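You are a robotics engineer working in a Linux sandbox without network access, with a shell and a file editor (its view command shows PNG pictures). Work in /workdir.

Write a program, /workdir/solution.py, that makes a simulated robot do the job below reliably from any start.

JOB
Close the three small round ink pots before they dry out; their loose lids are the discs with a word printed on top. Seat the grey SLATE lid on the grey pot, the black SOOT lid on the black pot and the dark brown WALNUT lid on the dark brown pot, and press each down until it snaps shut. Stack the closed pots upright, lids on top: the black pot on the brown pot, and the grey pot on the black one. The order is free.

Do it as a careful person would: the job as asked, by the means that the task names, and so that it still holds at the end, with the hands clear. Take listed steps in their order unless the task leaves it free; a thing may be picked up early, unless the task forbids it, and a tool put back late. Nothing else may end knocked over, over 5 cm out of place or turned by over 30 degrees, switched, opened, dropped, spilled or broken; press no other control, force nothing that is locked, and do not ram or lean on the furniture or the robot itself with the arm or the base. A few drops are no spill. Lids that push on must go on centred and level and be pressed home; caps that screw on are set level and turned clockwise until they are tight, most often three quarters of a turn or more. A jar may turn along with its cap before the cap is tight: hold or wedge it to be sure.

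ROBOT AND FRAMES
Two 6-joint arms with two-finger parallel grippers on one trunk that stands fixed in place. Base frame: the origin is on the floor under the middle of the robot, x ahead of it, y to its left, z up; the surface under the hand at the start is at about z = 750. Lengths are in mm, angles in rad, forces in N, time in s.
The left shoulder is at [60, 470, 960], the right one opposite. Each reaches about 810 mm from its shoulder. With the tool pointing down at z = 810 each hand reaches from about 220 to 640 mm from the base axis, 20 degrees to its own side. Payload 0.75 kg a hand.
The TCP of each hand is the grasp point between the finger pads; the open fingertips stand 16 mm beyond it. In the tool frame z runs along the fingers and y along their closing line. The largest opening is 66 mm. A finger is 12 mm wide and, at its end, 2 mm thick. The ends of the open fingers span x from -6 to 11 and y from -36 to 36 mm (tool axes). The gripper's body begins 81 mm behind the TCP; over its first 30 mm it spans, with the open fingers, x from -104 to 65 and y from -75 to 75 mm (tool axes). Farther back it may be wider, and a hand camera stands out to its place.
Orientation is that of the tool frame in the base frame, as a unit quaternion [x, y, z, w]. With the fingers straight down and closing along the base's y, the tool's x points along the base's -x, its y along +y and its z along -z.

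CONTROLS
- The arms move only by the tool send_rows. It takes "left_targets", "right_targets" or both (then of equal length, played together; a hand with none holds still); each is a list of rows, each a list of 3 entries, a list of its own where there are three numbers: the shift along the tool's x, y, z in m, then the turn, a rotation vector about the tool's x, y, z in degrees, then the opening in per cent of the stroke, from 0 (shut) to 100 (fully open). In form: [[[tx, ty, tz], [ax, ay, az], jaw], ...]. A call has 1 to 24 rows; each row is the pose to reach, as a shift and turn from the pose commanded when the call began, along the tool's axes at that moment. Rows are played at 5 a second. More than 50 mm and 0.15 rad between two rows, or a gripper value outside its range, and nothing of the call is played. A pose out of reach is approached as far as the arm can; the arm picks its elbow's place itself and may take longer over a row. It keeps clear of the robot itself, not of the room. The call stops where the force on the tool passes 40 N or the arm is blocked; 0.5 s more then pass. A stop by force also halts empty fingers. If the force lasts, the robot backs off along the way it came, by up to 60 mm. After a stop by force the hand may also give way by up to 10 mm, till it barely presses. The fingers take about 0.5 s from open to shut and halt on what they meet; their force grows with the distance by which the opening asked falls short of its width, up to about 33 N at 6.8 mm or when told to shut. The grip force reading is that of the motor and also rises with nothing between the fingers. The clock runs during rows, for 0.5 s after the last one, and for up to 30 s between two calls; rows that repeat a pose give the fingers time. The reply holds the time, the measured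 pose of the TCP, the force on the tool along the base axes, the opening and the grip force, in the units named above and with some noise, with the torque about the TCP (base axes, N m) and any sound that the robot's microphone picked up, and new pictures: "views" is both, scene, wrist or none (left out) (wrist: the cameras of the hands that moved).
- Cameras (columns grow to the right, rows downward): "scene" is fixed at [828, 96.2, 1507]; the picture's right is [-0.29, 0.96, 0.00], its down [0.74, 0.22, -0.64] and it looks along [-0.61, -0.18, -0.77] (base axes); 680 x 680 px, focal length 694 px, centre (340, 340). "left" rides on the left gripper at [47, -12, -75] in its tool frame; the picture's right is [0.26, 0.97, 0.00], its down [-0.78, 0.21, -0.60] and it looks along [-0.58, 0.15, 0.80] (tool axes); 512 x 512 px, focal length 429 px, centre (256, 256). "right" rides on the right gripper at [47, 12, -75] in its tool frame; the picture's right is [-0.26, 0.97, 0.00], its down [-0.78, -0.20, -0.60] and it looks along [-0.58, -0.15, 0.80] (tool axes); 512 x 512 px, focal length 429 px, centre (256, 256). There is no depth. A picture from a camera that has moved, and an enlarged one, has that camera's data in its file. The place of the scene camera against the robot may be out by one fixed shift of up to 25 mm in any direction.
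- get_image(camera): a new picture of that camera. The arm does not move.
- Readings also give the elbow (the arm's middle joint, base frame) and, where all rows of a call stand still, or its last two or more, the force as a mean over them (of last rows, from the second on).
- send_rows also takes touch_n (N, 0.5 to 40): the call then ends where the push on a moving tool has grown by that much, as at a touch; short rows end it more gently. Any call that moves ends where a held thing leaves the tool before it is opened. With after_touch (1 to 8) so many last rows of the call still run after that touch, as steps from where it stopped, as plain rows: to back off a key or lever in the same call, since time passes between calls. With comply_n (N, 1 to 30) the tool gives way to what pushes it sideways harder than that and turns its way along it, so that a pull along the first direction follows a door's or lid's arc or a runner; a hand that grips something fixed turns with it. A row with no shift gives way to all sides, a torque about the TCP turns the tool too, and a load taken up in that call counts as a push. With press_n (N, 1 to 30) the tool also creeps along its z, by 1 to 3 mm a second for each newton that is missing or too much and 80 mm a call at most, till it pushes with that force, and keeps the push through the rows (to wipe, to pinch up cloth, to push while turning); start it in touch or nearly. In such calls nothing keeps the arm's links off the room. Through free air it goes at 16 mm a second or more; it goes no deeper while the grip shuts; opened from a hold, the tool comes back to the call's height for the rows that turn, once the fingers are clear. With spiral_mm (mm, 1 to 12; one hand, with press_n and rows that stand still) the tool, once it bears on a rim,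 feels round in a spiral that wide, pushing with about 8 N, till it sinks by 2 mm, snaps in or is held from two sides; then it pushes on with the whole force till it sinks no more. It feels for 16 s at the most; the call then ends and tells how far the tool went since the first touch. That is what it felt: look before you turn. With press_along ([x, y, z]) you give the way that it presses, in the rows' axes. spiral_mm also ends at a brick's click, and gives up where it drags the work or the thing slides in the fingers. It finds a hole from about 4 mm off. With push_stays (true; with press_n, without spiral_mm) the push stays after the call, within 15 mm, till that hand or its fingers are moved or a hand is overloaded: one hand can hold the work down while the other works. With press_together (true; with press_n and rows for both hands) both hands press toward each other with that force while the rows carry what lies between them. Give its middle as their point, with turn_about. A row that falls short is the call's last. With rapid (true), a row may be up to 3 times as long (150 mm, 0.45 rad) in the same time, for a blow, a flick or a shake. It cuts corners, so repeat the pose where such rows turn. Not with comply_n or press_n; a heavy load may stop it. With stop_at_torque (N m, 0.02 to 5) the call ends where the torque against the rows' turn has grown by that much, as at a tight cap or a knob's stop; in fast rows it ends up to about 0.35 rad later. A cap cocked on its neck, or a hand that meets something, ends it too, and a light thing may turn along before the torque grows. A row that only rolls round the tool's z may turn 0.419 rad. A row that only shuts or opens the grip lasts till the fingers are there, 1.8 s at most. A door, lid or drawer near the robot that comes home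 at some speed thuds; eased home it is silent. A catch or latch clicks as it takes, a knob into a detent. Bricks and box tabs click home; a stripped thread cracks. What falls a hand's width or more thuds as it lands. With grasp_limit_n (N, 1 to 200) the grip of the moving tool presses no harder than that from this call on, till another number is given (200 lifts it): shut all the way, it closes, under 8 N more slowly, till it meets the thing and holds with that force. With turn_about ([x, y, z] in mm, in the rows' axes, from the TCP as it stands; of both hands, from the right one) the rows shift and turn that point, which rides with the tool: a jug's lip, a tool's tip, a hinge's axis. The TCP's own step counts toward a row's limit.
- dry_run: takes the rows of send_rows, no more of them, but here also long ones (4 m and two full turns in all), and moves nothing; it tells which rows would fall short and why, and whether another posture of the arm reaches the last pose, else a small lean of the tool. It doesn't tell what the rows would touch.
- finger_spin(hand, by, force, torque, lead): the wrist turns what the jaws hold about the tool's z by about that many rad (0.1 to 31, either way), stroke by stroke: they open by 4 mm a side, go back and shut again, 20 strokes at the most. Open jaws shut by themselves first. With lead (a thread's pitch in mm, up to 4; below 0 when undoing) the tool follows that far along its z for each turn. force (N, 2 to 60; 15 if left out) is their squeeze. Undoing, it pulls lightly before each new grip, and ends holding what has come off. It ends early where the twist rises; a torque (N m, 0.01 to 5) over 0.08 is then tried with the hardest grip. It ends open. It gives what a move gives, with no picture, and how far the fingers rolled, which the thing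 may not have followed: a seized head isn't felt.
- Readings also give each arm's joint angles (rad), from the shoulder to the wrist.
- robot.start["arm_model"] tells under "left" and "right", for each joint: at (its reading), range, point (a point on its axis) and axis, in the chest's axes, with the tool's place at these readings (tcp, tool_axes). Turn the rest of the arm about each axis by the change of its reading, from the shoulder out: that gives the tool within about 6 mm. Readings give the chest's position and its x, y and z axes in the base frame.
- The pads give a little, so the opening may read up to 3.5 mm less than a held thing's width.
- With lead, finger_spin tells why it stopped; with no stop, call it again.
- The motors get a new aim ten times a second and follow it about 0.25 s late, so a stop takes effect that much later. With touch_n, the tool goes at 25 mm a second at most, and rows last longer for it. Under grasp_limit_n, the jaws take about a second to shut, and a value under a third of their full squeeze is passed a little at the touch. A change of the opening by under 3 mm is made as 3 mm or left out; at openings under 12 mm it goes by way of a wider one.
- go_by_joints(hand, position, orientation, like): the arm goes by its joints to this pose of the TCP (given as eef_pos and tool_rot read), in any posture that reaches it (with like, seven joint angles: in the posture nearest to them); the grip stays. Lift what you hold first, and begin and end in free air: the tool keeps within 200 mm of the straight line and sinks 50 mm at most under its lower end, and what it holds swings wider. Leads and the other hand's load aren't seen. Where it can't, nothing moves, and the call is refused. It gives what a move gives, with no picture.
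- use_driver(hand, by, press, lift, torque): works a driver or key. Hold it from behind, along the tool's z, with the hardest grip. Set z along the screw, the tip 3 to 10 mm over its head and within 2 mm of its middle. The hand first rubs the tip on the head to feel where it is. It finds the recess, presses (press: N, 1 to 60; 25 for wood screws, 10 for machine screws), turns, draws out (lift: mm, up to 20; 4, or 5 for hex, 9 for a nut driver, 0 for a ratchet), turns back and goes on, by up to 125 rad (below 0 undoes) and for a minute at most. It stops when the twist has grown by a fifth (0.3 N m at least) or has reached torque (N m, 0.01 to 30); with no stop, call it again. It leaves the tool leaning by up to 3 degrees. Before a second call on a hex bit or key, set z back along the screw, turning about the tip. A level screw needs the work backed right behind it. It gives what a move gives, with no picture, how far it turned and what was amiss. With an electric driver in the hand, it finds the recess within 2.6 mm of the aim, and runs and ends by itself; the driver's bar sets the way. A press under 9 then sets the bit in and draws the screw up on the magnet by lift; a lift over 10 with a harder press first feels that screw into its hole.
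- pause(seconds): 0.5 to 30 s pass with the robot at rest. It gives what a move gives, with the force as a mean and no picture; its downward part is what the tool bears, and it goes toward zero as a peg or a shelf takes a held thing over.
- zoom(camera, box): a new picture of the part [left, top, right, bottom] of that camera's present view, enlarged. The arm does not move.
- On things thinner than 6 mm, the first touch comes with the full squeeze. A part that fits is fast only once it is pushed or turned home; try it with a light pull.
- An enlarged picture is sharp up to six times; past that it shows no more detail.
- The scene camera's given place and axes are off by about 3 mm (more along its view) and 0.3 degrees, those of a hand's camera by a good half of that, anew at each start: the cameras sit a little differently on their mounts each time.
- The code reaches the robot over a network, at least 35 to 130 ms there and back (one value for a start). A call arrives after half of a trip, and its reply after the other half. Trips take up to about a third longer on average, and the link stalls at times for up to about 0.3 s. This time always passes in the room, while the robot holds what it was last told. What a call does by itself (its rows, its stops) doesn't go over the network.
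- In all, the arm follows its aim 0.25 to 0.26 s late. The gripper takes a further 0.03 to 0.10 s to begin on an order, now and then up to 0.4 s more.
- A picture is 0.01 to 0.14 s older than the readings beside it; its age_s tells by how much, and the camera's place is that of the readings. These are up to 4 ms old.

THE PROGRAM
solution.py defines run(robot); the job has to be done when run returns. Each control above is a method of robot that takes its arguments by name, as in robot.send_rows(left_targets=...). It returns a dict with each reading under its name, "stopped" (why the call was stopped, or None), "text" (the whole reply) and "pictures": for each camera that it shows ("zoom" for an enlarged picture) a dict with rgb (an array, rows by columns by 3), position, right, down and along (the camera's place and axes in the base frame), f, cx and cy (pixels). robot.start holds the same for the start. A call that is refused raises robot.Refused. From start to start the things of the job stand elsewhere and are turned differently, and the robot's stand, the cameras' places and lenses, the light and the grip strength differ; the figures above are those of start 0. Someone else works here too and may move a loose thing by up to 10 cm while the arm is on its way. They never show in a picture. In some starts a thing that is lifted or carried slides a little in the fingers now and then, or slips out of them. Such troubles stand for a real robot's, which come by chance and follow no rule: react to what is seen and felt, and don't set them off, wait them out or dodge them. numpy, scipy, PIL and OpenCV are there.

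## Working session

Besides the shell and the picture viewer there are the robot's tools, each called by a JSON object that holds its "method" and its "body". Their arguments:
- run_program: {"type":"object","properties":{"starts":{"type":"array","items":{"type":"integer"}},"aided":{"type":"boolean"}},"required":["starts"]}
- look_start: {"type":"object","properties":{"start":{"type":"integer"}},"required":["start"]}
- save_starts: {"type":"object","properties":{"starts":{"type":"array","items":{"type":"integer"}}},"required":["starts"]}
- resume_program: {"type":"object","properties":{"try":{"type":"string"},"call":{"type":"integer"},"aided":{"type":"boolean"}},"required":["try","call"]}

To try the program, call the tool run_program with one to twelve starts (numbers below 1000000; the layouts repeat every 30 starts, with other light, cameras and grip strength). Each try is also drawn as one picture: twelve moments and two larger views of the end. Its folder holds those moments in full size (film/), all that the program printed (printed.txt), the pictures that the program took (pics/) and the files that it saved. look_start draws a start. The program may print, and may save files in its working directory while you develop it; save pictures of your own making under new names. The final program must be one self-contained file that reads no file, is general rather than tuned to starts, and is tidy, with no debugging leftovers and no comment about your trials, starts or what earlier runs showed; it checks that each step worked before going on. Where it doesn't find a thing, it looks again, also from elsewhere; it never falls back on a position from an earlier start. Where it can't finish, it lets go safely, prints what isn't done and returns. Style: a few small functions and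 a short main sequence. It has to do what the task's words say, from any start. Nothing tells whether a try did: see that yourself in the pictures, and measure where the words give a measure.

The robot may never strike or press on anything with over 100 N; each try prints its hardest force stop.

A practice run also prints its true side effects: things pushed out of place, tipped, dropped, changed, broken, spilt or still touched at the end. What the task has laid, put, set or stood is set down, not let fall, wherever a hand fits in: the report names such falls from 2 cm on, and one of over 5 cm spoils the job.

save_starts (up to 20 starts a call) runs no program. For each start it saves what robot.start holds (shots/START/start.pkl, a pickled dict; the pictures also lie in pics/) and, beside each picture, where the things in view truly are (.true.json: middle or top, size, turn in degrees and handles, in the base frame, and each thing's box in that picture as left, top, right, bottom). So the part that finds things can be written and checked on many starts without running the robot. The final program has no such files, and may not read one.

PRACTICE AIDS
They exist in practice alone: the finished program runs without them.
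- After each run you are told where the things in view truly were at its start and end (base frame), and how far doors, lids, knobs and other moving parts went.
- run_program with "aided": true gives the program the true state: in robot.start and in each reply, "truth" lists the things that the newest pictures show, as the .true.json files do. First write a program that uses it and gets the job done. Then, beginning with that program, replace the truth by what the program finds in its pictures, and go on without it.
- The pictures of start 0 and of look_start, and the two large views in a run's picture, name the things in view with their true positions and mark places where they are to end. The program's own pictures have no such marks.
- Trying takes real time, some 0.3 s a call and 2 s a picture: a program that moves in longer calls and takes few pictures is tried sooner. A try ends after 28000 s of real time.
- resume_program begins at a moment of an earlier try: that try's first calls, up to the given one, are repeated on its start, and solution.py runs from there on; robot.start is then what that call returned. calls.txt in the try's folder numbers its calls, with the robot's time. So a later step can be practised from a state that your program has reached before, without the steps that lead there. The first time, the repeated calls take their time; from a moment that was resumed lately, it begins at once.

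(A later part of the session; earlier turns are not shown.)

View /workdir/runs/011_start5/film.png

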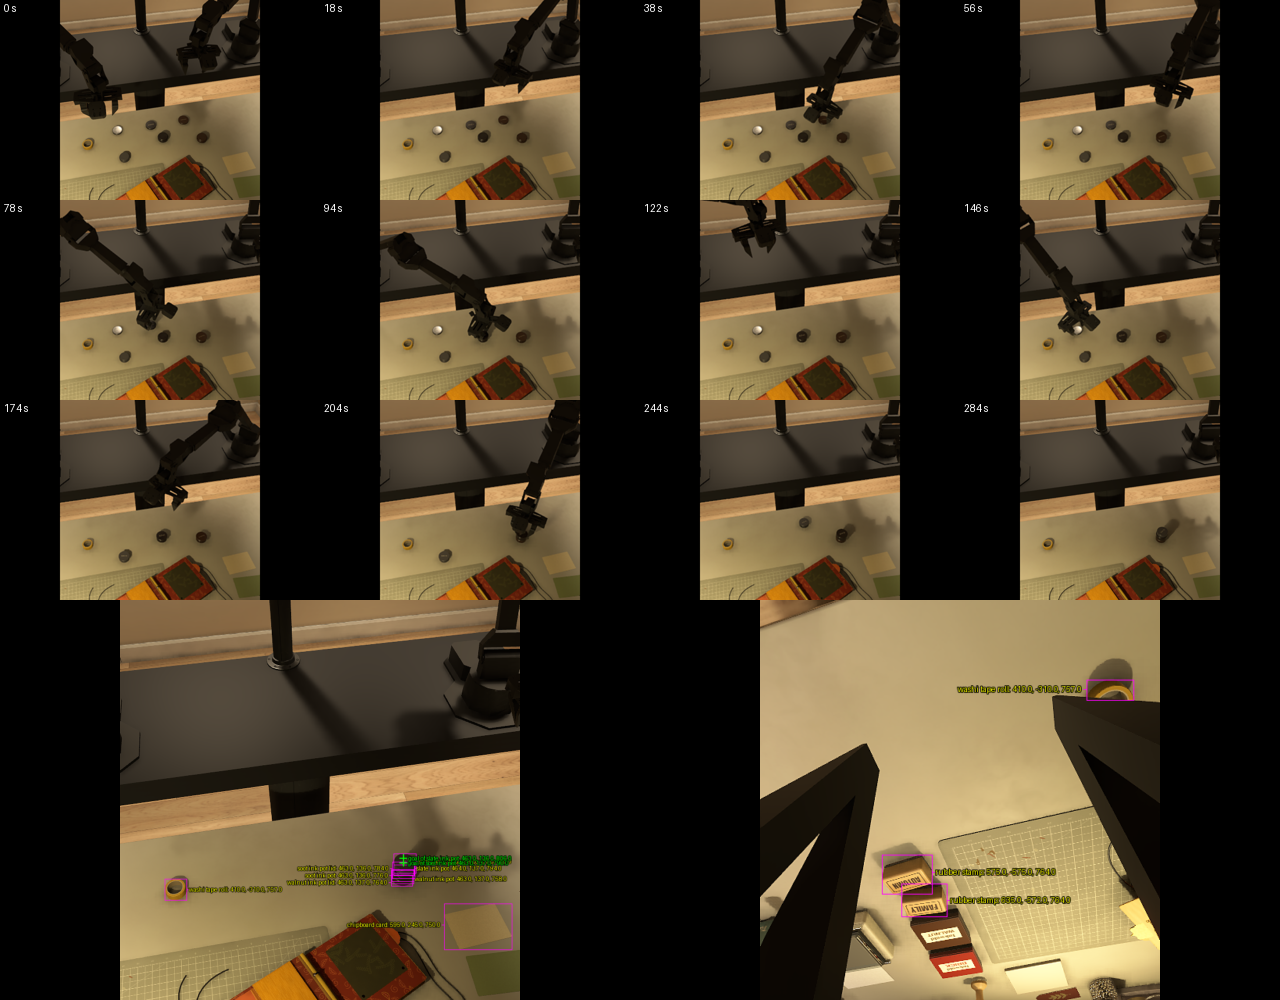

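```bash
cd /workdir; cat dev/sol.py
```

```text
"""Closes three ink pots with their lids and stacks them, guided by the hands' cameras."""
import itertools

import cv2
import numpy as np
from scipy.ndimage import maximum_filter, maximum_filter1d
from scipy.spatial.transform import Rotation

STEPS = [("walnut lid", "walnut pot"), ("soot lid", "soot pot"), ("slate lid", "slate pot"),
         ("soot lid", "walnut lid"), ("slate lid", "soot lid")]
POT_SIZE = {"walnut": (21.4, 15.6), "soot": (21.4, 18.0), "slate": (20.4, 14.0)}  # radius, height
WARMTH = {"walnut": 0.10, "soot": 0.03, "slate": -0.025}  # red minus blue, against the table
WORD_HEIGHT = {"walnut": 3.8, "soot": 6.5, "slate": 5.1}
WORD_LENGTH, LID_HEIGHT, LID_OVERLAP = 25.0, 7.0, 5.0

TABLE, CARRY, NEAR, FAR = 750.0, 32.0, 130.0, 330.0  # the table; heights over it to carry and to look from
LOOKOUTS = [("left", 450, 140), ("right", 450, -140), ("right", 520, -280), ("right", 400, 0), ("left", 540, 20),
            ("left", 500, 280), ("left", 340, 200), ("right", 340, -280), ("right", 560, -100)]

JOINTS = [0, 1, 3, 4, 5, 6]
STIFFNESS = np.array([43, 265, 227, 10, 37, 10]) * 1e3  # N mm / rad
PLAY = np.array([[-2, -24, -7, -3, -4, -2], [2, 12, 7, 3, 4, 2]]) * 1e-3  # lag of each joint, either way
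WRIST, REACH, JAW = 200.0, 575.0, 56.0
TIP = np.array([3.0, 0.0, 16.0])
FINGER_EDGES = np.array([[(7, 0, 15.9), (-1, 0, 16.2)], [(-2.2, 0, 13), (-4.65, 0, -15)], [(8.05, 4, 14), (9.9, 13, 0)],
                         [(7, 0, 16), (-1, 0, 16)], [(-2.57, 0, 13), (-8.48, 0, -15)], [(8.05, 4, 14), (10.2, 13, 0)]])
FINGER = np.array([(8, 0, 16), (8, 3, 16), (-2.3, 0, 16), (-13, 0, -40), (-13, 30, -40), (16, 36, -38), (22, 0, -40)])
PALM = np.array([(65, y, -81) for y in range(-75, 76, 25)])

UP = np.array([0.0, 0.0, 1.0])
RNG = np.random.default_rng(0)


OFF = [np.zeros(3)] * 99


class Trouble(Exception):
    """A step went wrong in a way that a new attempt may mend."""


# Geometry

def unit(v):
    return v / np.linalg.norm(v, axis=-1, keepdims=True)


def apart(a, b):
    return np.linalg.norm((np.asarray(a) - b)[..., :2], axis=-1)


def turn(vector):
    return Rotation.from_rotvec(vector).as_matrix()


def rotvec(rot):
    return Rotation.from_matrix(rot).as_rotvec()


def tool_frame(yaw, lean):
    return turn([0, 0, yaw]) @ turn([0, -lean, 0]) @ np.diag([-1.0, 1.0, -1.0])


def between(a, b, mm, rad):
    """Evenly spaced poses after a up to b."""
    twist = rotvec(b[1] @ a[1].T)
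    count = int(max(np.linalg.norm(b[0] - a[0]) / mm, np.linalg.norm(twist) / rad)) + 1
    return [(a[0] + t * (b[0] - a[0]), turn(t * twist) @ a[1]) for t in np.arange(1, count + 1) / count]


def profile_of(pile):
    """Radius and height of each corner of a pile of pots and lids, from the bottom up."""
    rows, z = [], 0.0
    for colour, kind in map(str.split, pile):
        r, h = POT_SIZE[colour]
        if kind == "pot":
            rows += [(r - .4, z), (r, z + 1)]
            z += h
            rows += [(r - a, z - b) for a, b in ((0, 6.2), (.8, 5.1), (2.25, 4.2), (2.25, 1.6), (3.1, .6), (3.9, 0))]
        else:
            rows, z = rows[:-4], max(z - LID_OVERLAP, 0)
            rows += [(r + a, z + b) for a, b in ((.55, 0), (.75, 1), (.75, 5), (.65, 6), (.3, LID_HEIGHT))]
            z += LID_HEIGHT
    return np.array(rows)


def rings(profile, base, up):
    across = unit(np.cross([0, 1, 0], up))
    angle = np.linspace(0, 2 * np.pi, 72, endpoint=False)
    out = np.outer(np.cos(angle), across) + np.outer(np.sin(angle), np.cross(up, across))
    return base + profile[:, 0, None, None] * out + profile[:, 1, None, None] * up, out


# Seeing

class View:
    """A picture with its camera's place; 'tones' holds its brightness and two hues, 'free' what is not hidden."""

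    def __init__(self, picture, eye, axes):
        self.eye, self.axes = eye, axes
        self.f, self.centre = picture["f"], np.array([picture["cx"], picture["cy"]]) - 0.5
        rgb = picture["rgb"].astype(np.float32)
        r, g, b = np.moveaxis(rgb / (np.median(rgb[::4, ::4], axis=(0, 1)) + 5), 2, 0)
        self.tones = cv2.GaussianBlur(np.dstack([(r + g + b) / 3, 2 * (r - g), 2 * (b - g)]), (0, 0), 1.0)
        self.free = np.zeros(g.shape, np.uint8)
        self.free[4:-4, 4:-4] = 1

    def pixels(self, points):
        local = (points - self.eye) @ self.axes
        return self.centre + self.f * local[..., :2] / np.maximum(local[..., 2:], 1)

    def scale(self, point):
        return self.f / max((point - self.eye) @ self.axes[:, 2], 30)

    def hide(self, points):
        hull = cv2.convexHull(np.clip(self.pixels(points), -9e3, 9e3).astype(np.int32))
        cv2.fillConvexPoly(self.free, hull, 0)
        cv2.polylines(self.free, [hull], True, 0, int(1.5 * self.scale(points[0])) + 1)


def sample(image, pixels):
    pixels = pixels.astype(np.float32)
    return cv2.remap(image, pixels[..., 0], pixels[..., 1], cv2.INTER_LINEAR)


def visible_edges(profile, base, up, eye):
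    """Points on the corners of a turned body that the eye sees, their tangents and their weights."""
    points, out = rings(profile, base, up)
    ray = eye - points
    side = np.diff(np.vstack([[0, profile[0, 1]], profile, [0, profile[-1, 1]]]), axis=0)
    normal = side[:, 1, None, None] * out - side[:, 0, None, None] * up
    below, above = (ray * normal[:-1]).sum(-1) > 0, (ray * normal[1:]).sum(-1) > 0
    reach = (profile[:, 1, None, None] - profile[:, 1, None]) / (ray @ up)
    hit = points + reach[..., None] * ray - base - profile[:, 1, None, None, None] * up
    through = np.linalg.norm(hit, axis=-1) < profile[:, 0, None, None] - 0.02
    seen = (below | above) & ~(through & (reach > 0)).any(0)
    outline = (below != above) & ~(through & (reach < 0)).any(0)
    bend = np.abs(np.diff(np.arctan2(side[:, 1], side[:, 0])))[:, None]
    seen &= outline | ((bend > 0.3) & (profile[:, 1:] > profile[0, 1] + 2))
    return points[seen], np.broadcast_to(np.cross(up, out), points.shape)[seen], np.where(outline, 1, 0.4)[seen]


def edge_scan(view, points, tangents, width):
    """Edge strength across each point's edge, where that is in view, and how shifting the point moves it."""
    at = view.pixels(points)
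    along = unit(view.pixels(points + 0.1 * tangents) - at)
    across = along[:, ::-1] * [1, -1]
    lines = at[:, None] + np.arange(-width - 1, width + 1.1, 0.5)[:, None] * across[:, None]
    tones = np.mean([sample(view.tones, lines + k * along[:, None]) for k in (-4, -2, 0, 2, 4)], axis=0)
    strength = np.linalg.norm(tones[:, 4:] - tones[:, :-4], axis=2)
    free = -maximum_filter1d(-sample(view.free, lines).astype(int), 9, axis=1)[:, 2:-2]
    noise = np.median(strength[free > 0]) if free.any() else 0
    moves = np.stack([((view.pixels(points + 0.01 * e) - at) * across).sum(1) / 0.01 for e in np.eye(3)], 1)
    return np.maximum(strength - noise, 0), free, moves


def align(view, edges, width, jacobian, precision, pull, tries):
    """The small motion that lays a model's edges on the picture's, and how well they fit then (0 to 1)."""
    points, tangents, weight = edges
    strength, free, moves = edge_scan(view, points, tangents, width)
    J = jacobian(points, moves)
    peak = (strength == maximum_filter1d(strength, 7, axis=1)) * free * strength / (strength + 0.04)
    peak[:, [0, -1]] = 0
    row, col = np.nonzero(peak > 0.1)
    if len(row) < 20:
        return np.zeros(len(pull)), 0.0
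    a, b, c = (strength[row, col + k] for k in (-1, 0, 1))
    offset = (col + 0.5 * (a - c) / np.minimum(a - 2 * b + c, -1e-6)) / 2 - width
    worth = peak[row, col] * weight[row]
    steps = np.arange(peak.shape[1]) / 2 - width
    table = np.zeros_like(peak)
    np.maximum.at(table, row, worth[:, None] * np.exp(-0.5 * ((steps - offset[:, None]) / 1.2) ** 2))

    def merit(x):
        cols = np.clip(np.rint((x @ J.T + width) * 2).astype(int), 0, len(steps) - 1)
        return table[np.arange(len(J)), cols].sum(1) - 0.5 * np.einsum("ni,ij,nj->n", x - pull, precision, x - pull)

    def polish(x):
        for spread in (1.5, 1.0, 1.0, 0.8):
            w = worth * np.exp(-0.5 * ((offset - J[row] @ x) / spread) ** 2)
            x = np.linalg.solve(J[row].T @ (J[row] * w[:, None]) + precision, J[row].T @ (w * offset) + precision @ pull)
        return x

    seeds = np.zeros((1, len(pull)))
    if tries:
        draw = RNG.choice(len(row), (tries, len(pull)), p=worth ** 3 / (worth ** 3).sum())
        Jd = J[row[draw]]
        rhs = np.einsum("nki,nk->ni", Jd, offset[draw]) + precision @ pull
        drawn = np.linalg.solve(np.einsum("nki,nkj->nij", Jd, Jd) + precision, rhs[..., None])[..., 0]
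        seeds = np.vstack([seeds, pull, drawn[np.argsort(-merit(drawn))[:12]]])
    fits = np.array([polish(x) for x in seeds])
    merits = merit(fits)
    return fits[merits.argmax()], merits.max() / max(weight @ free[:, len(steps) // 2], 15)


def fit_body(view, profile, base, up, spread, tilt_spread):
    """Place, axis and goodness of fit of a turned body; the spreads say how far base and up may be off."""
    precision = np.diag(1 / np.r_[np.broadcast_to(spread, 3), tilt_spread, tilt_spread] ** 2)
    base0, up0 = base, up
    for reach, tries in ((5, 3000), (2, 1500), (0.7, 0), (0.7, 0)):
        x, score = align(view, visible_edges(profile, base, up, view.eye), int(reach * view.scale(base)) + 3,
                         lambda points, moves: np.c_[moves, np.cross(points - base, moves)[:, :2]],
                         precision, np.r_[base0 - base, np.cross(up, up0)[:2]], tries)
        base, up = base + x[:3], turn(np.r_[x[3:], 0]) @ up
    return base, up, score


def round_spots(view, middle, span, height, radius=21.5, grid=1.5):
    """Votes and places of upright cylinders that may stand within span of middle, best first."""
    pad = int(radius / grid) + 2
    steps = grid * np.arange(-pad - int(span / grid), pad + int(span / grid) + 1)
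    X, Y = np.meshgrid(middle[0] + steps, middle[1] + steps, indexing="ij")
    tones = cv2.GaussianBlur(view.tones, (0, 0), max(0.1, 0.6 * grid * view.scale(middle) - 1))
    slopes = []
    for z in (middle[2], middle[2] + height):
        pixels = view.pixels(np.dstack([X, Y, np.full_like(X, z)]))
        free = cv2.erode(sample(view.free, pixels), np.ones((3, 3)))[..., None]
        gx, gy = (cv2.Sobel(sample(tones, pixels), -1, 1 - k, k, scale=0.125) * free for k in (1, 0))
        slopes.append(((gx * gx - gy * gy).sum(2), 2 * (gx * gy).sum(2)))
    X, Y, votes = X[pad:-pad, pad:-pad], Y[pad:-pad, pad:-pad], 0
    for angle in np.linspace(0, 2 * np.pi, 36, endpoint=False):
        c, s = np.cos(angle), np.sin(angle)
        i, j = pad + round(radius * c / grid), pad + round(radius * s / grid)
        part = np.s_[i:i - 2 * pad, j:j - 2 * pad]
        foot, top = (np.sqrt(np.maximum(a[part] * (c * c - s * s) + b[part] * 2 * c * s, 0)) for a, b in slopes)
        edge = np.where((view.eye[0] - X) * c + (view.eye[1] - Y) * s > 0, foot, top)
        votes = votes + edge / (edge + 0.04) / 36
    peaks = np.argwhere((votes == maximum_filter(votes, int(30 / grid))) & (votes >= min(0.3, votes.max())))
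    return sorted(((votes[i, j], np.array([X[i, j], Y[i, j], middle[2]])) for i, j in peaks), key=lambda p: -p[0])


def find_body(view, profile, near, tilt_spread):
    """Fits a turned body that stands within 20 mm of near."""
    height = profile[profile[:, 0] > profile[0, 0], 1].max() + 1
    return fit_body(view, profile, round_spots(view, near, 20, height)[0][1], UP, 10, tilt_spread)


def read_word(view, centre, up):
    """The colour whose name is most like the print on a disc, and how like it is (up to 1)."""
    x, y = np.meshgrid(np.arange(-14, 14.1, 0.4), np.arange(-4.4, 4.5, 0.4))
    out = rings(np.zeros((1, 2)), centre, up)[1][[0, 18]]
    spun = (x - 1j * y).ravel() * np.exp(1j * np.radians(np.arange(0, 360, 2)))[:, None]
    grey = cv2.GaussianBlur(view.tones[..., 0], (0, 0), 0.15 * view.scale(centre))
    seen = sample(grey, view.pixels(centre + np.dstack([spun.real, spun.imag]) @ out))
    seen = seen - seen.mean(1, keepdims=True)
    seen = seen / (np.linalg.norm(seen, axis=1, keepdims=True) + 0.1)
    likeness = {}
    for colour, height in WORD_HEIGHT.items():
        word = cv2.putText(np.zeros((300, 900), np.uint8), colour.upper(), (150, 200), cv2.FONT_HERSHEY_COMPLEX, 4, 255, 11)
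        left, top, w, h = cv2.boundingRect(word)
        sx, sy = w / WORD_LENGTH, h / height
        word = cv2.GaussianBlur(word.astype(np.float32), (0, 0), 0.3 * sx, sigmaY=0.3 * sy)
        prints = np.array([sample(word, np.dstack([left + w / 2 + (x + dx) * sx, top + h / 2 + (y + dy) * sy])).ravel()
                           for dx, dy in itertools.product(np.arange(-1.2, 1.3, 0.4), repeat=2)])
        likeness[colour] = (seen @ unit(prints - prints.mean(1, keepdims=True)).T).max()
    return max(likeness.items(), key=lambda item: item[1])


def warmth(view, profile, base, up):
    """Red minus blue on the top and the neck of an open pot."""
    points, out = rings(np.vstack([profile[-1] * [0.6, 1], profile[-4:-2].mean(0)]), base, up)
    tones = np.median(sample(view.tones, view.pixels(points[:, out @ (view.eye - base) > 0])), axis=1)
    return np.mean(tones[:, 1] - tones[:, 2]) / 2


def identify(view, near, piles, tilt_spread):
    """Which of the piles stands at near: its merit, parts, place and axis; None if it is none of them."""
    matches = []
    for pile in piles:
        profile, (colour, kind) = profile_of(pile), pile[-1].split()
        base, up, score = find_body(view, profile, near, tilt_spread)
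        word, likeness = read_word(view, base + profile[-1, 1] * up, up)
        if kind == "lid" and word == colour and likeness > 0.55 and score > 0.35:
            matches.append((score + likeness, pile, base, up))
        elif kind == "pot" and likeness < 0.5:
            merit = score - abs(warmth(view, profile, base, up) - WARMTH[colour])
            if merit > 0.38:
                matches.append((merit, pile, base, up))
    return max(matches, key=lambda match: match[0], default=None)


# Moving

class Hand:
    """One arm. Its soft joints trail their command, and 'skew' is how its tool lies askew of the readings."""

    def __init__(self, robot, side):
        self.robot, self.side, self.sign = robot, side, 1 if side == "left" else -1
        model, chest = robot.start["arm_model"][side], np.array(robot.start["chest position"])
        self.q0 = np.array(model["at"])[JOINTS]
        self.pivots, self.axes = np.array(model["point"])[JOINTS] + chest, unit(np.array(model["axis"])[JOINTS])
        self.home = np.array(model["tcp"]) + chest, turn(rotvec(np.transpose(model["tool_axes"])))
        self.shoulder = np.r_[self.pivots[0, :2], self.pivots[1, 2]]
        self.skew, self.skew_spread = np.eye(3), 0.06
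        self.play, self.lead, self.jaw, self.load = PLAY.copy(), np.zeros(6), 100.0, None
        self.read(robot.start)
        self.command = self.pos, self.read_rot
        self.eye = np.array([47.2, -12.4 * self.sign, -75.2])
< truncated lines 299-378 >
...00, 430 * self.sign, TABLE + 230])
        if apart(self.pos, place) > 30:
            self.travel(place, tool_frame(0, 0))

    def grip(self, width):
        self.jaw = float(np.clip(width / 0.66, 0, 100))
        self.send([], settle=4)

    def press(self, newtons):
        """Commands the joints just so far beyond where they are that the tool pushes straight down."""
        give = self.forward(self.q)[2][:3].T @ (-newtons * UP) / STIFFNESS
        self.lead = np.minimum(np.abs(give) / 0.005, 1) * np.where(give > 0, PLAY[1], PLAY[0])
        self.send([self.q + self.lead + give])

    def find_camera(self, picture):
        """Puts the camera where it has to be for the open fingertips to look as they do."""
        ends = FINGER_EDGES + [0, self.opening / 2, 0]
        ends[:, :, 1] *= np.repeat([-self.sign, self.sign], 3)[:, None]
        points = np.linspace(ends[:, 0], ends[:, 1], 10).reshape(-1, 3)
        edges, eye = (points, np.tile(unit(ends[:, 1] - ends[:, 0]), (10, 1)), np.ones(60)), self.eye
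        for width, tries in ((25, 1500), (4, 0), (4, 0)):
            shift, score = align(View(picture, eye, self.optics), edges, width, lambda _, moves: moves,
                                 np.eye(3) / 9, np.zeros(3), tries)
            eye = eye - shift
        if score > 0.5:
            self.eye = eye

    def view(self, picture):
        view = View(picture, self.pos + self.rot @ self.eye, self.rot @ self.optics)
        for side in (-1, 1):
            view.hide(self.pos + ((FINGER + [0, self.opening / 2, 0]) * [1, side, 1]) @ self.rot.T)
        return view

    def look(self):
        return self.view(self.robot.get_image(camera=self.side)["pictures"][self.side])

    def close_up(self, point, radius=36):
        local = ((point - self.pos) @ self.rot - self.eye) @ self.optics
        half = np.clip(429 * radius * np.linalg.norm(local) / local[2] ** 2, 43, 256)
        middle = np.clip(256 + 429 * local[:2] / local[2], half, 512 - half)
        box = np.rint(np.r_[middle - half, middle + half]).astype(int).tolist()
        return self.view(self.robot.zoom(camera=self.side, box=box)["pictures"]["zoom"])

    def overlook(self, point, height):
        """Goes to where the point shows midway between the fingertips."""
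        for lean in np.arange(0, 0.8, 0.02):
            rot = tool_frame(self.bearing(point) if height == NEAR else -0.26 * self.sign, lean)
            ray = rot @ (TIP - self.eye)
            pos = point + ray * height / ray[2] - rot @ TIP
            if self.stretch(pos, rot) < REACH:
                break
        self.travel(pos, rot)

    def level(self, up):
        """Learns the tool's skew from the axis of an upright thing; returns what that does to places just seen."""
        fix, pos = turn(np.cross(up, UP)), self.pos
        self.skew, self.skew_spread = self.read_rot.T @ fix @ self.rot, 0.02
        return lambda point: pos + fix @ (point - pos)

    def sight(self, profile, base, rough=False):
        """The exact place of a thing that should stand at base."""
        view = self.close_up(base + profile[-1, 1] / 2 * UP, 36 + 10 * rough)
        if rough:
            base, up, score = find_body(view, profile, base, self.skew_spread)
        else:
            base, up, score = fit_body(view, profile, base, UP, 3, self.skew_spread)
        if score < 0.36:
            raise Trouble("it is not where it was")
        return self.level(up)(base)

    def check_load(self):
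        """Sees how the held thing sits in the fingers; returns the view with that thing masked."""
        profile, base, up = self.load
        if self.opening < 2 * profile[0, 0] - 7:
            self.load = None
            raise Trouble("nothing is in the fingers")
        view = self.close_up(self.pos + self.rot @ base - 3 * UP, 40)
        base, up, score = fit_body(view, profile, self.pos + self.rot @ base, self.rot @ up, 4, 0.1)
        if score < 0.4:
            raise Trouble("it has slid in the fingers")
        self.load = profile, (base - self.pos) @ self.rot, up @ self.rot
        view.hide(rings(profile, base, up)[0].reshape(-1, 3))
        return view

    def load_pose(self, base, rot):
        """The pose near rot that holds the load level with its foot at base."""
        rot = turn(np.cross(rot @ self.load[2], UP)) @ rot
        return base - rot @ self.load[1], rot

    def load_place(self):
        return self.pos + self.rot @ self.load[1]

    def release(self):
        self.press(0)
        self.load = None
        self.grip(JAW)
        self.move((self.pos + 45 * UP, self.rot))


def grasp_pose(base, profile, rot):
    """The pose with the fingertips just above the lower edge of a pile's lid."""
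    sine = -rot[2, 0]
    height = max(profile[-1, 1] - LID_HEIGHT - 3, 1) + (5 - 3 * sine) * sine
    return base + height * UP - rot @ (TIP + [3 * sine, 0, 0]), rot


# The job

class Desk:
    """What stands where. A pile is a list of parts from the bottom up and goes by the name of its top part."""

    def __init__(self, robot):
        self.hands = {side: Hand(robot, side) for side in ("left", "right")}
        self.piles = {f"{colour} {kind}": [f"{colour} {kind}"] for colour in POT_SIZE for kind in ("lid", "pot")}
        self.places, self.others, self.ground = {}, [], []

    def profile(self, name):
        return profile_of(self.piles[name])

    def use(self, side):
        self.hands["left" if side == "right" else "right"].park()
        return self.hands[side]

    def scan(self, hand, point, height):
        """Looks at the table round a point and notes all that it can name there."""
        hand.overlook(np.r_[point[:2], TABLE], height)
        view, span = hand.look(), 110 if height == NEAR else 300
        tallest = max(self.profile(name)[-1, 1] for name in self.piles)
        spots = [spot for h in {10, tallest - 2} for spot in round_spots(view, np.r_[point[:2], TABLE], span, h)]
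        self.others = [other for other in self.others if apart(other, point) > 60]
        tried, found = [], {}
        for votes, at in sorted(spots, key=lambda spot: -spot[0]):
            if votes > 0.58 and len(tried) < 10 and all(apart(at, other) > 32 for other in tried):
                tried.append(at)
                match = identify(hand.close_up(at + tallest / 2 * UP, 42), at, self.piles.values(), hand.skew_spread)
                if match is None:
                    self.others += [at] * bool(votes > 0.7)
                elif match[0] > found.get(match[1][-1], (0,))[0]:
                    found[match[1][-1]] = match
        if found:
            correct = hand.level(unit(np.median([match[3] for match in found.values()], axis=0)))
            self.places.update({name: correct(match[2]) for name, match in found.items()})

    def find(self, *names):
        for side, x, y in LOOKOUTS:
            if not all(name in self.places for name in names):
                self.scan(self.use(side), np.array([x, y, TABLE]), FAR)
        for name in names:
            if name not in self.places:
                raise Trouble(f"the {name} is nowhere to be seen")

    def inspect(self, hand, name):
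        """Makes sure from close by that a pile is about where it was."""
        old = self.places.pop(name)
        self.scan(hand, old, NEAR)
        if name not in self.places or apart(self.places[name], old) > 45:
            raise Trouble(f"the {name} is not where it was")
        self.ground.append(self.places[name])

    def obstacles(self, *but):
        piles = [(*place[:2], TABLE + self.profile(name)[-1, 1]) for name, place in self.places.items() if name not in but]
        return np.array(piles + [(*other[:2], TABLE + 20) for other in self.others] + [(0, 0, 0)])

    def posture(self, hand, profile, bases, obstacles):
        """The cost of the best way to hold a pile at all these places with one lean, and the tool's frames."""
        edge = np.linspace(FINGER[[1, 2]], FINGER[[5, 4]], 8).reshape(-1, 3) + [0, JAW / 2, 0]
        hull, plans = np.vstack([edge, edge * [1, -1, 1], PALM]), []

        def rate(base, lean, swing):
            pos, rot = grasp_pose(base, profile, tool_frame(hand.bearing(base) + swing, lean))
            points = (pos + hull @ rot.T)[:, None]
            gap = np.maximum(apart(points, obstacles) - 22, points[..., 2] - obstacles[:, 2]).min()
            stretch = hand.stretch(pos, rot)
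            wrist_bend = 0.65 + 0.002 * (stretch - 445) - lean
            return (max(stretch - REACH, 0) / 5) ** 2 + (max(12 - gap, 0) / 5) ** 2 + (max(0.3 - wrist_bend, 0) / 0.15) ** 2 \
                + 0.5 * swing ** 2, rot

        for lean in np.arange(0, 0.8, 0.04):
            best = [min((rate(base, lean, swing) for swing in np.arange(-1.4, 1.41, 0.175)), key=lambda r: r[0])
                    for base in bases]
            plans.append(((lean / 0.3) ** 2 + sum(cost for cost, _ in best), [rot for _, rot in best]))
        return min(plans, key=lambda plan: plan[0])

    def free_spot(self, name, cost, shun=()):
        """A place between those where things have stood that is well clear of all other things."""
        corners = self.ground + list(self.places.values())
        spots = np.vstack([np.linspace(a, b, 9) for a, b in itertools.combinations_with_replacement(corners, 2)])
        room = apart(spots[:, None], self.obstacles(name)).min(1)
        for place in shun:
            room = np.minimum(room, apart(spots, place) - 100)
        return np.r_[spots[np.argmin(cost(spots) + 8 * np.maximum(80 - room, 0)), :2], TABLE]

    def hover(self, hand, name, rot):
        """Takes the open fingers over a pile and measures its place from there."""
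        profile = self.profile(name)
        pos, rot = grasp_pose(self.places[name], profile, rot)
        hand.travel(pos - 30 * rot[:, 2], rot)
        self.places[name] = hand.sight(profile, self.places[name], rough=True)

    def pick(self, hand, name, rot):
        profile = self.profile(name)
        hand.jaw = JAW / 0.66
        self.hover(hand, name, rot)
        base = self.places[name]
        for back in (12, 3, 0, 0, 0, 0):
            hand.move((grasp_pose(base, profile, rot)[0] - back * rot[:, 2], rot))
            base = hand.sight(profile, base)
            miss = hand.pos - grasp_pose(base, profile, rot)[0]
            if abs(miss[2]) < (0.7 if len(self.piles[name]) == 1 else 2) and apart(miss, 0) < 1.5:
                break
        hand.load = profile, (base - hand.pos) @ hand.rot * [1, 0, 1], UP @ hand.rot
        hand.grip(0)
        hand.move((hand.pos + CARRY * UP, rot), pace=15)
        hand.check_load()
        return base

    def carry(self, hand, name, goal, rot):
        """Carries the load low over the table, and higher only where a pile is in the way."""
        obstacles, start, poses = self.obstacles(name), hand.load_place(), []
        for place, facing in between((start, hand.rot), (goal, rot), 20, 0.1):
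            over = obstacles[:, 2] + 9 - np.maximum(apart(obstacles, place) - 70, 0)
            poses.append(hand.load_pose(np.r_[place[:2], max(TABLE + CARRY, over.max())], facing))
        hand.move(*poses, hand.load_pose(goal, rot))

    def set_down(self, hand, name, spot, rot):
        self.carry(hand, name, spot + 12 * UP, rot)
        hand.check_load()
        hand.move(hand.load_pose(spot - UP, rot), pace=4, free=False)
        hand.press(4)
        self.places[name] = hand.load_place()
        hand.release()

    def sight_under(self, hand, name, target, base, rot):
        """Carries the load to where the target's near side shows under it; returns the target's place."""
        profile, ahead = self.profile(target), -unit(rot[:, 0] * [1, 1, 0])
        eye, height = rot @ (hand.eye - hand.load[1]), profile[-1, 1] + 9
        back = (eye[2] + height) * np.tan(np.arcsin(-rot[2, 0]) + 0.18) + eye @ ahead + 21
        self.carry(hand, name, base + height * UP - back * ahead, rot)
        base, _, score = fit_body(hand.check_load(), profile, base, UP, (1.5, 1.5, 0.7), 0.005)
        if score < 0.3:
            raise Trouble(f"the {target} is not where it was")
        return base

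    def put_on(self, hand, name, target, base, rot):
        seating = target.endswith("pot")
        top = self.sight_under(hand, name, target, base, rot) + self.profile(target)[-1, 1] * UP + OFF.pop(0)
        for gap in (5, 3, 2.5, 2, 2, 2):
            hand.move(hand.load_pose(top + gap * UP, rot), pace=5)
            if gap < 4 and apart(hand.load_place(), top) < (0.7 if seating else 1.5):
                break
        hand.check_load()
        hand.snapped = False
        hand.move(hand.load_pose(top - (LID_OVERLAP if seating else 1) * UP, rot), pace=3, free=False)
        for newtons in range(6, 33, 4) if seating else [4]:
            if not hand.snapped:
                hand.press(newtons)
        if seating and not hand.snapped:
            raise Trouble(f"the {name} did not snap")
        self.piles[name] = self.piles.pop(target) + self.piles[name]
        self.places[name] = self.places.pop(target)
        hand.release()

    def transfer(self, name, target):
        """Puts a pile on the target, or on a spot that both hands reach where one hand alone cannot do it."""
        self.find(name, target)
        profile, lift = self.profile(name), self.profile(target)[-1, 1] * UP

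        def plan(hand, goal):
            return self.posture(hand, profile, [self.places[name], goal], self.obstacles(name, target))

        cost, side = min((plan(hand, self.places[target] + lift)[0], side) for side, hand in self.hands.items())
        shoulders = np.array([hand.shoulder for hand in self.hands.values()])
        reach = lambda spots: apart(spots[:, None], shoulders).max(1)
        if cost > 4 and reach(self.places[name][None]) > reach(self.free_spot(name, reach)[None]) + 20:
            hand = self.use(min(self.hands, key=lambda side: apart(self.hands[side].shoulder, self.places[name])))
            self.scan(hand, self.free_spot(name, reach), NEAR)
            self.inspect(hand, name)
            spot = self.free_spot(name, reach)
            frames = self.posture(hand, profile, [self.places[name], spot], self.obstacles(name))[1]
            spot[2] = self.pick(hand, name, frames[0])[2]
            self.set_down(hand, name, spot, frames[1])
            return False
        hand = self.use(side)
        self.inspect(hand, name)
        self.inspect(hand, target)
        frames = plan(hand, self.places[target] + lift)[1]
        self.hover(hand, target, frames[1])
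        base, skew = self.places[target], hand.skew
        self.pick(hand, name, frames[0])
        hand.skew = skew
        self.put_on(hand, name, target, base, frames[1])
        self.inspect(hand, name)
        return True


def run(robot):
    desk = Desk(robot)
    for name, target in STEPS:
        while not desk.transfer(name, target):
            pass
    for hand in desk.hands.values():
        hand.park()
```

```bash
cd /workdir; cat dev/wrap.py; cat solution.py; ls dev; ls runs; cat dev/mm.py
```

```text
"""Development wrapper: logs what sol.py does."""
import numpy as np, cv2, pickle, functools, traceback, time
import sol
np.set_printoptions(precision=1, suppress=True, linewidth=220)
LOG=[]; IMS=[]; DATA=[]; ST={'truth':{},'clock':0,'pic':None,'calls':0,'ctx':[]}
def fmt(x):
    if isinstance(x,(float,np.floating)): return '%.2f'%x
    return str(x)
def note(*a): LOG.append('%6.1f #%d '%(ST['clock'],ST['calls'])+' '.join(map(fmt,a)))
def T(name):
    c,k=name.split(); t=ST['truth'].get(c+' ink pot'+(' lid' if k=='lid' else ''))
    return t and (t['centre'][:2],t['foot_top_z'],t['tilt'])
def draw(v,items,label,size=200):
    rgb=v.rgb.astype(float); im=(255*(rgb/max(120,np.percentile(rgb,99))).clip(0,1)**.6).astype(np.uint8).copy()
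    cs,_=cv2.findContours(v.free.copy(),cv2.RETR_LIST,cv2.CHAIN_APPROX_SIMPLE); cv2.drawContours(im,cs,-1,(0,120,255),1)
    for prof,b,u in items:
        P,_,w=sol.visible_edges(prof,b,u,v.eye)
        for q,ww in zip(v.pixels(P),w): cv2.circle(im,tuple(np.rint(np.clip(q,-2000,2000)*8).astype(int)),12,(0,255,0) if ww==1 else (255,0,255),-1,cv2.LINE_AA,3)
    cv2.putText(im,label,(6,500),0,1,(255,255,0),2)
    return im
class Proxy:
    def __init__(s,r): s.r=r; s.start=r.start; s.Refused=r.Refused
    def __getattr__(s,k):
        f=getattr(s.r,k)
        def g(**kw):
            out=f(**kw); ST['calls']+=1; ST['clock']=out.get('clock',ST['clock'])
            for t in out.get('truth',[]): ST['truth'][t['name']]=t
            if k not in('zoom','get_image'):
                ex=[l for l in out['text'].split('\n') if not l.startswith(('left','right','chest','clock'))]
                if ex or out['stopped']: note('TEXT',ex,out['stopped'])
            return out
        return g
def patch(o,n,after=None,before=None):
    f=getattr(o,n)
    @functools.wraps(f)
    def g(*a,**k):
        if before: before(*a,**k)
        ST['ctx'].append(n)
        try: r=f(*a,**k)
        except sol.Trouble as e:
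            if not hasattr(e,'logged'): e.logged=1; note('TROUBLE in',n,':',e)
            raise
        finally: ST['ctx'].pop()
        if after: after(r,*a,**k)
        return r
    setattr(o,n,g)
def keep(s,picture,*a): s.rgb=picture['rgb']; s.picture=picture; s.call=ST['calls']
patch(sol.View,'__init__',before=keep)
def on_fit(r,v,prof,b,u,*a):
    if 'identify' in ST['ctx']: return
    note('   fit',ST['ctx'][-1] if ST['ctx'] else '','h%.0f'%prof[-1,1],r[0],'d',r[0]-b,'tilt',np.degrees(r[1][:2]),'score',r[2])
    save(v,[(prof,r[0],r[1])],'%s %.2f'%(ST['ctx'][-1][:7],r[2]),dict(kind=ST['ctx'][-1],prof=prof,b0=b,u0=u,fit=r))
def save(v,items,label,d):
    cv2.imwrite('f%03d_%s.jpg'%(v.call,d['kind'][:5]),draw(v,items,'#%d '%v.call+label)[:,:,::-1])
    DATA.append(dict(d,call=v.call,pic={k:(cv2.imencode('.png',x)[1] if k=='rgb' else x) for k,x in v.picture.items()},eye=v.eye,axes=v.axes,free=cv2.imencode('.png',v.free)[1]))
patch(sol,'fit_body',on_fit)
def on_id(r,v,near,piles,*a):
    note('   id',near,*(['none'] if r is None else [r[1],r[2],np.degrees(r[3][:2]),'merit',r[0],T(r[1][-1])]))
    save(v,[] if r is None else [(sol.profile_of(r[1]),r[2],r[3])],'none' if r is None else '%s %.2f'%(r[1][-1],r[0]),dict(kind='id',near=near,piles=[list(p) for p in piles],match=r,args=a))
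patch(sol,'identify',on_id)
H,D=sol.Hand,sol.Desk
patch(H,'move',lambda r,h,*g,**k:note('  move',h.side,g[-1][0],'err',h.pos-g[-1][0],'q5 %.2f'%h.q[4],'F',np.array(h.reply[h.side+'_ft_force']).round(),'open',h.opening,*[T(n) for n in ST.get('names',[]) if 'put_on' in ST['ctx']]))
patch(D,'transfer',before=lambda d,*a:ST.update(names=a))
patch(H,'press',lambda r,h,n:note('  press',n,h.load_place() if h.load else h.pos,'F',np.array(h.reply[h.side+'_ft_force']).round(),*[T(n) for n in ST.get('names',[])]))
patch(H,'grip',lambda r,h,w:note('  grip',w,h.opening,h.reply[h.side+'_finger_force']))
patch(H,'check_load',lambda r,h:note('   load',h.load[1],np.degrees(h.load[2][:2]),'open',h.opening))
patch(D,'posture',lambda r,d,h,p,b,o:note(' posture',h.side,'cost',r[0],'lean',np.degrees(np.arcsin(-r[1][0][2,0])),'swing',np.degrees([np.arctan2(-R[1,0],-R[0,0])-h.bearing(x) for R,x in zip(r[1],b)]).round(),'rho',np.array([sol.apart(x,h.shoulder) for x in b]).round()))
for n in('scan','inspect','hover','pick','carry','set_down','sight_under','put_on','transfer','find','recover','verify'):
    if hasattr(D,n): patch(D,n,before=lambda d,*a,n=n,**k:note('='*(n=='transfer')*5+n.upper(),*[getattr(x,'side',x) for x in a if np.ndim(x)<2]))
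for n in('sight','send'): patch(H,n)
JL=[]
_send=H.send
def send(h,path,settle=2):
    q0,c0=h.q,h.inverse(*h.command,h.q)
    try: _send(h,path,settle)
    finally: JL.append(dict(side=h.side,ctx=list(ST['ctx']),call=ST['calls'],q0=q0,c0=c0,path=np.array(path),lead=h.lead.copy(),q=h.q,J=h.forward(h.q)[2],play=h.play.copy(),F=h.reply[h.side+'_ft_force']))
H.send=send
def main(robot):
    t0=time.process_time()
    try: sol.run(Proxy(robot))
    finally:
        note('END cpu',time.process_time()-t0)
        open('log.txt','w').write('\n'.join(LOG)+'\n'); pickle.dump(DATA,open('data.pkl','wb')); pickle.dump(JL,open('joints.pkl','wb'))
import sys
sys.path.insert(0,'/workdir/dev')
import wrap
def run(robot):
    wrap.main(robot)
__pycache__
a1.py
a2.py
a3.py
a4.py
a5.py
a6.py
a7.py
a8.py
a9.py
arm.py
arm0.py
b1.py
b2.py
c1.py
c10.py
c2.py
c3.pkl
c3.py
c4.py
c5.py
c6.pkl
c6.py
c7.py
c8.py
c9.py
crop.py
dbg.py
exp1.py
exp2.py
kin.py
m.png
m2.png
mm.py
mont.py
sol.py
summ.py
vis.py
vis0.py
wrap.py
003_start0
004_start17
004_start2
004_start5
005_start2
007_start1
008_start3
009_start10
009_start11
009_start12
009_start13
009_start14
009_start15
009_start16
009_start4
009_start6
009_start7
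009_start8
009_start9
010_start5
011_start5
import sys, cv2, numpy as np
# usage: mm.py out cols size gamma files...
out,cols,size,g=sys.argv[1],int(sys.argv[2]),int(sys.argv[3]),float(sys.argv[4])
ims=[]
for f in sys.argv[5:]:
    im=cv2.imread(f); im=(255*(im/255.)**g).astype(np.uint8)
    im=cv2.resize(im,(size,size),interpolation=cv2.INTER_AREA if im.shape[0]>size else cv2.INTER_CUBIC)
    cv2.putText(im,f.split('/')[-1][:-4],(4,16),0,0.5,(0,255,255),1); ims.append(im)
while len(ims)%cols: ims.append(ims[0]*0)
cv2.imwrite(out,np.vstack([np.hstack(ims[i:i+cols]) for i in range(0,len(ims),cols)]))
```

```bash
cd /workdir; sed -n 296,382p dev/sol.py
```

```text
        self.command = self.pos, self.read_rot
        self.eye = np.array([47.2, -12.4 * self.sign, -75.2])
        self.optics = turn([0, 0, -0.2591 * self.sign]) @ np.array([[0, -.8026, -.5965], [1, 0, 0], [0, -.5965, .8026]])
        self.find_camera(robot.start["pictures"][side])

    @property
    def rot(self):
        return self.read_rot @ self.skew

    def forward(self, q):
        rot, shift, axes, pivots = np.eye(3), np.zeros(3), [], []
        for axis, pivot, step in zip(self.axes, self.pivots, turn(self.axes * (q - self.q0)[:, None])):
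            axes.append(rot @ axis)
            pivots.append(rot @ pivot + shift)
            shift, rot = shift + rot @ (pivot - step @ pivot), rot @ step
        pos = rot @ self.home[0] + shift
        return pos, rot @ self.home[1], np.c_[np.cross(axes, pos - np.array(pivots)), axes].T

    def inverse(self, pos, rot, q):
        weights = np.array([1, 1, 1, 200, 200, 200])
        for _ in range(40):
            at, facing, J = self.forward(q)
            miss, J = weights * np.r_[pos - at, rotvec(rot @ facing.T)], weights[:, None] * J
            if np.abs(miss).max() < 0.01:
                break
            step = np.linalg.solve(J.T @ J + 10 * np.eye(6), J.T @ miss)
            q = q + step / max(1, np.abs(step).max() / 0.3)
        return q

    def bearing(self, point):
        return np.arctan2(*(point - self.shoulder)[1::-1])

    def stretch(self, pos, rot):
        return np.linalg.norm(pos - WRIST * rot[:, 2] - self.shoulder)

    def read(self, reply):
        self.reply, self.opening = reply, reply[self.side + "_opening"]
        self.pos = np.array(reply[self.side + "_eef_pos"])
        self.read_rot = Rotation.from_quat(reply[self.side + "_tool_rot"]).as_matrix()
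        self.q = self.inverse(self.pos, self.read_rot, np.array(reply[self.side + "_joint angles"])[JOINTS])

    def send(self, joint_path, settle=2):
        poses = [self.command]
        for q in joint_path:
            poses += between(poses[-1], self.forward(q)[:2], 48, 0.145)
        poses = poses[1:] + poses[-1:] * settle
        for first in range(0, len(poses), 24):
            (at, facing), part = self.command, poses[first:first + 24]
            rows = [[((p - at) @ facing / 1000).tolist(), np.degrees(rotvec(facing.T @ r)).tolist(), self.jaw]
                    for p, r in part]
            self.read(self.robot.send_rows(**{self.side + "_targets": rows}))
            self.command = part[-1]
            self.snapped |= "snap" in self.reply["text"]
            if self.reply["stopped"]:
                self.command, self.lead = (self.pos, self.read_rot), np.zeros(6)
                raise Trouble(self.reply["stopped"])

    snapped = False

    def move(self, *goals, pace=30, free=True):
        """Goes through the poses, leading each joint by its lag, which it learns on moves through free air."""
        q, path, last, way = self.q, [], (self.pos, self.rot), np.zeros(6, int)
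        for goal in goals:
            for pos, rot in between(last, goal, pace, 0.12):
                new = self.inverse(pos, rot @ self.skew.T, q)
                way, q = np.where(np.abs(new - q) > 8e-4, np.sign(new - q), way).astype(int), new
                self.lead = np.where(way == 0, self.lead, np.where(way > 0, self.play[1], self.play[0]))
                path.append(q + self.lead)
            last = goal
        self.send(path)
        for j in np.nonzero(way * free)[0]:
            k = int(way[j] > 0)
            self.play[k, j] = np.clip(path[-1][j] - self.q[j], PLAY[k, j] - 0.012, PLAY[k, j] + 0.012)

    def travel(self, pos, rot):
        """Takes the empty hand to a pose, well above all that stands on the table."""
        high = TABLE + 110
        self.move((np.r_[self.pos[:2], max(self.pos[2], high)], self.rot), (np.r_[pos[:2], max(pos[2], high)], rot),
                  (pos, rot), pace=45)

    def park(self):
        place = np.array([300, 430 * self.sign, TABLE + 230])
        if apart(self.pos, place) > 30:
            self.travel(place, tool_frame(0, 0))

    def grip(self, width):
        self.jaw = float(np.clip(width / 0.66, 0, 100))
```

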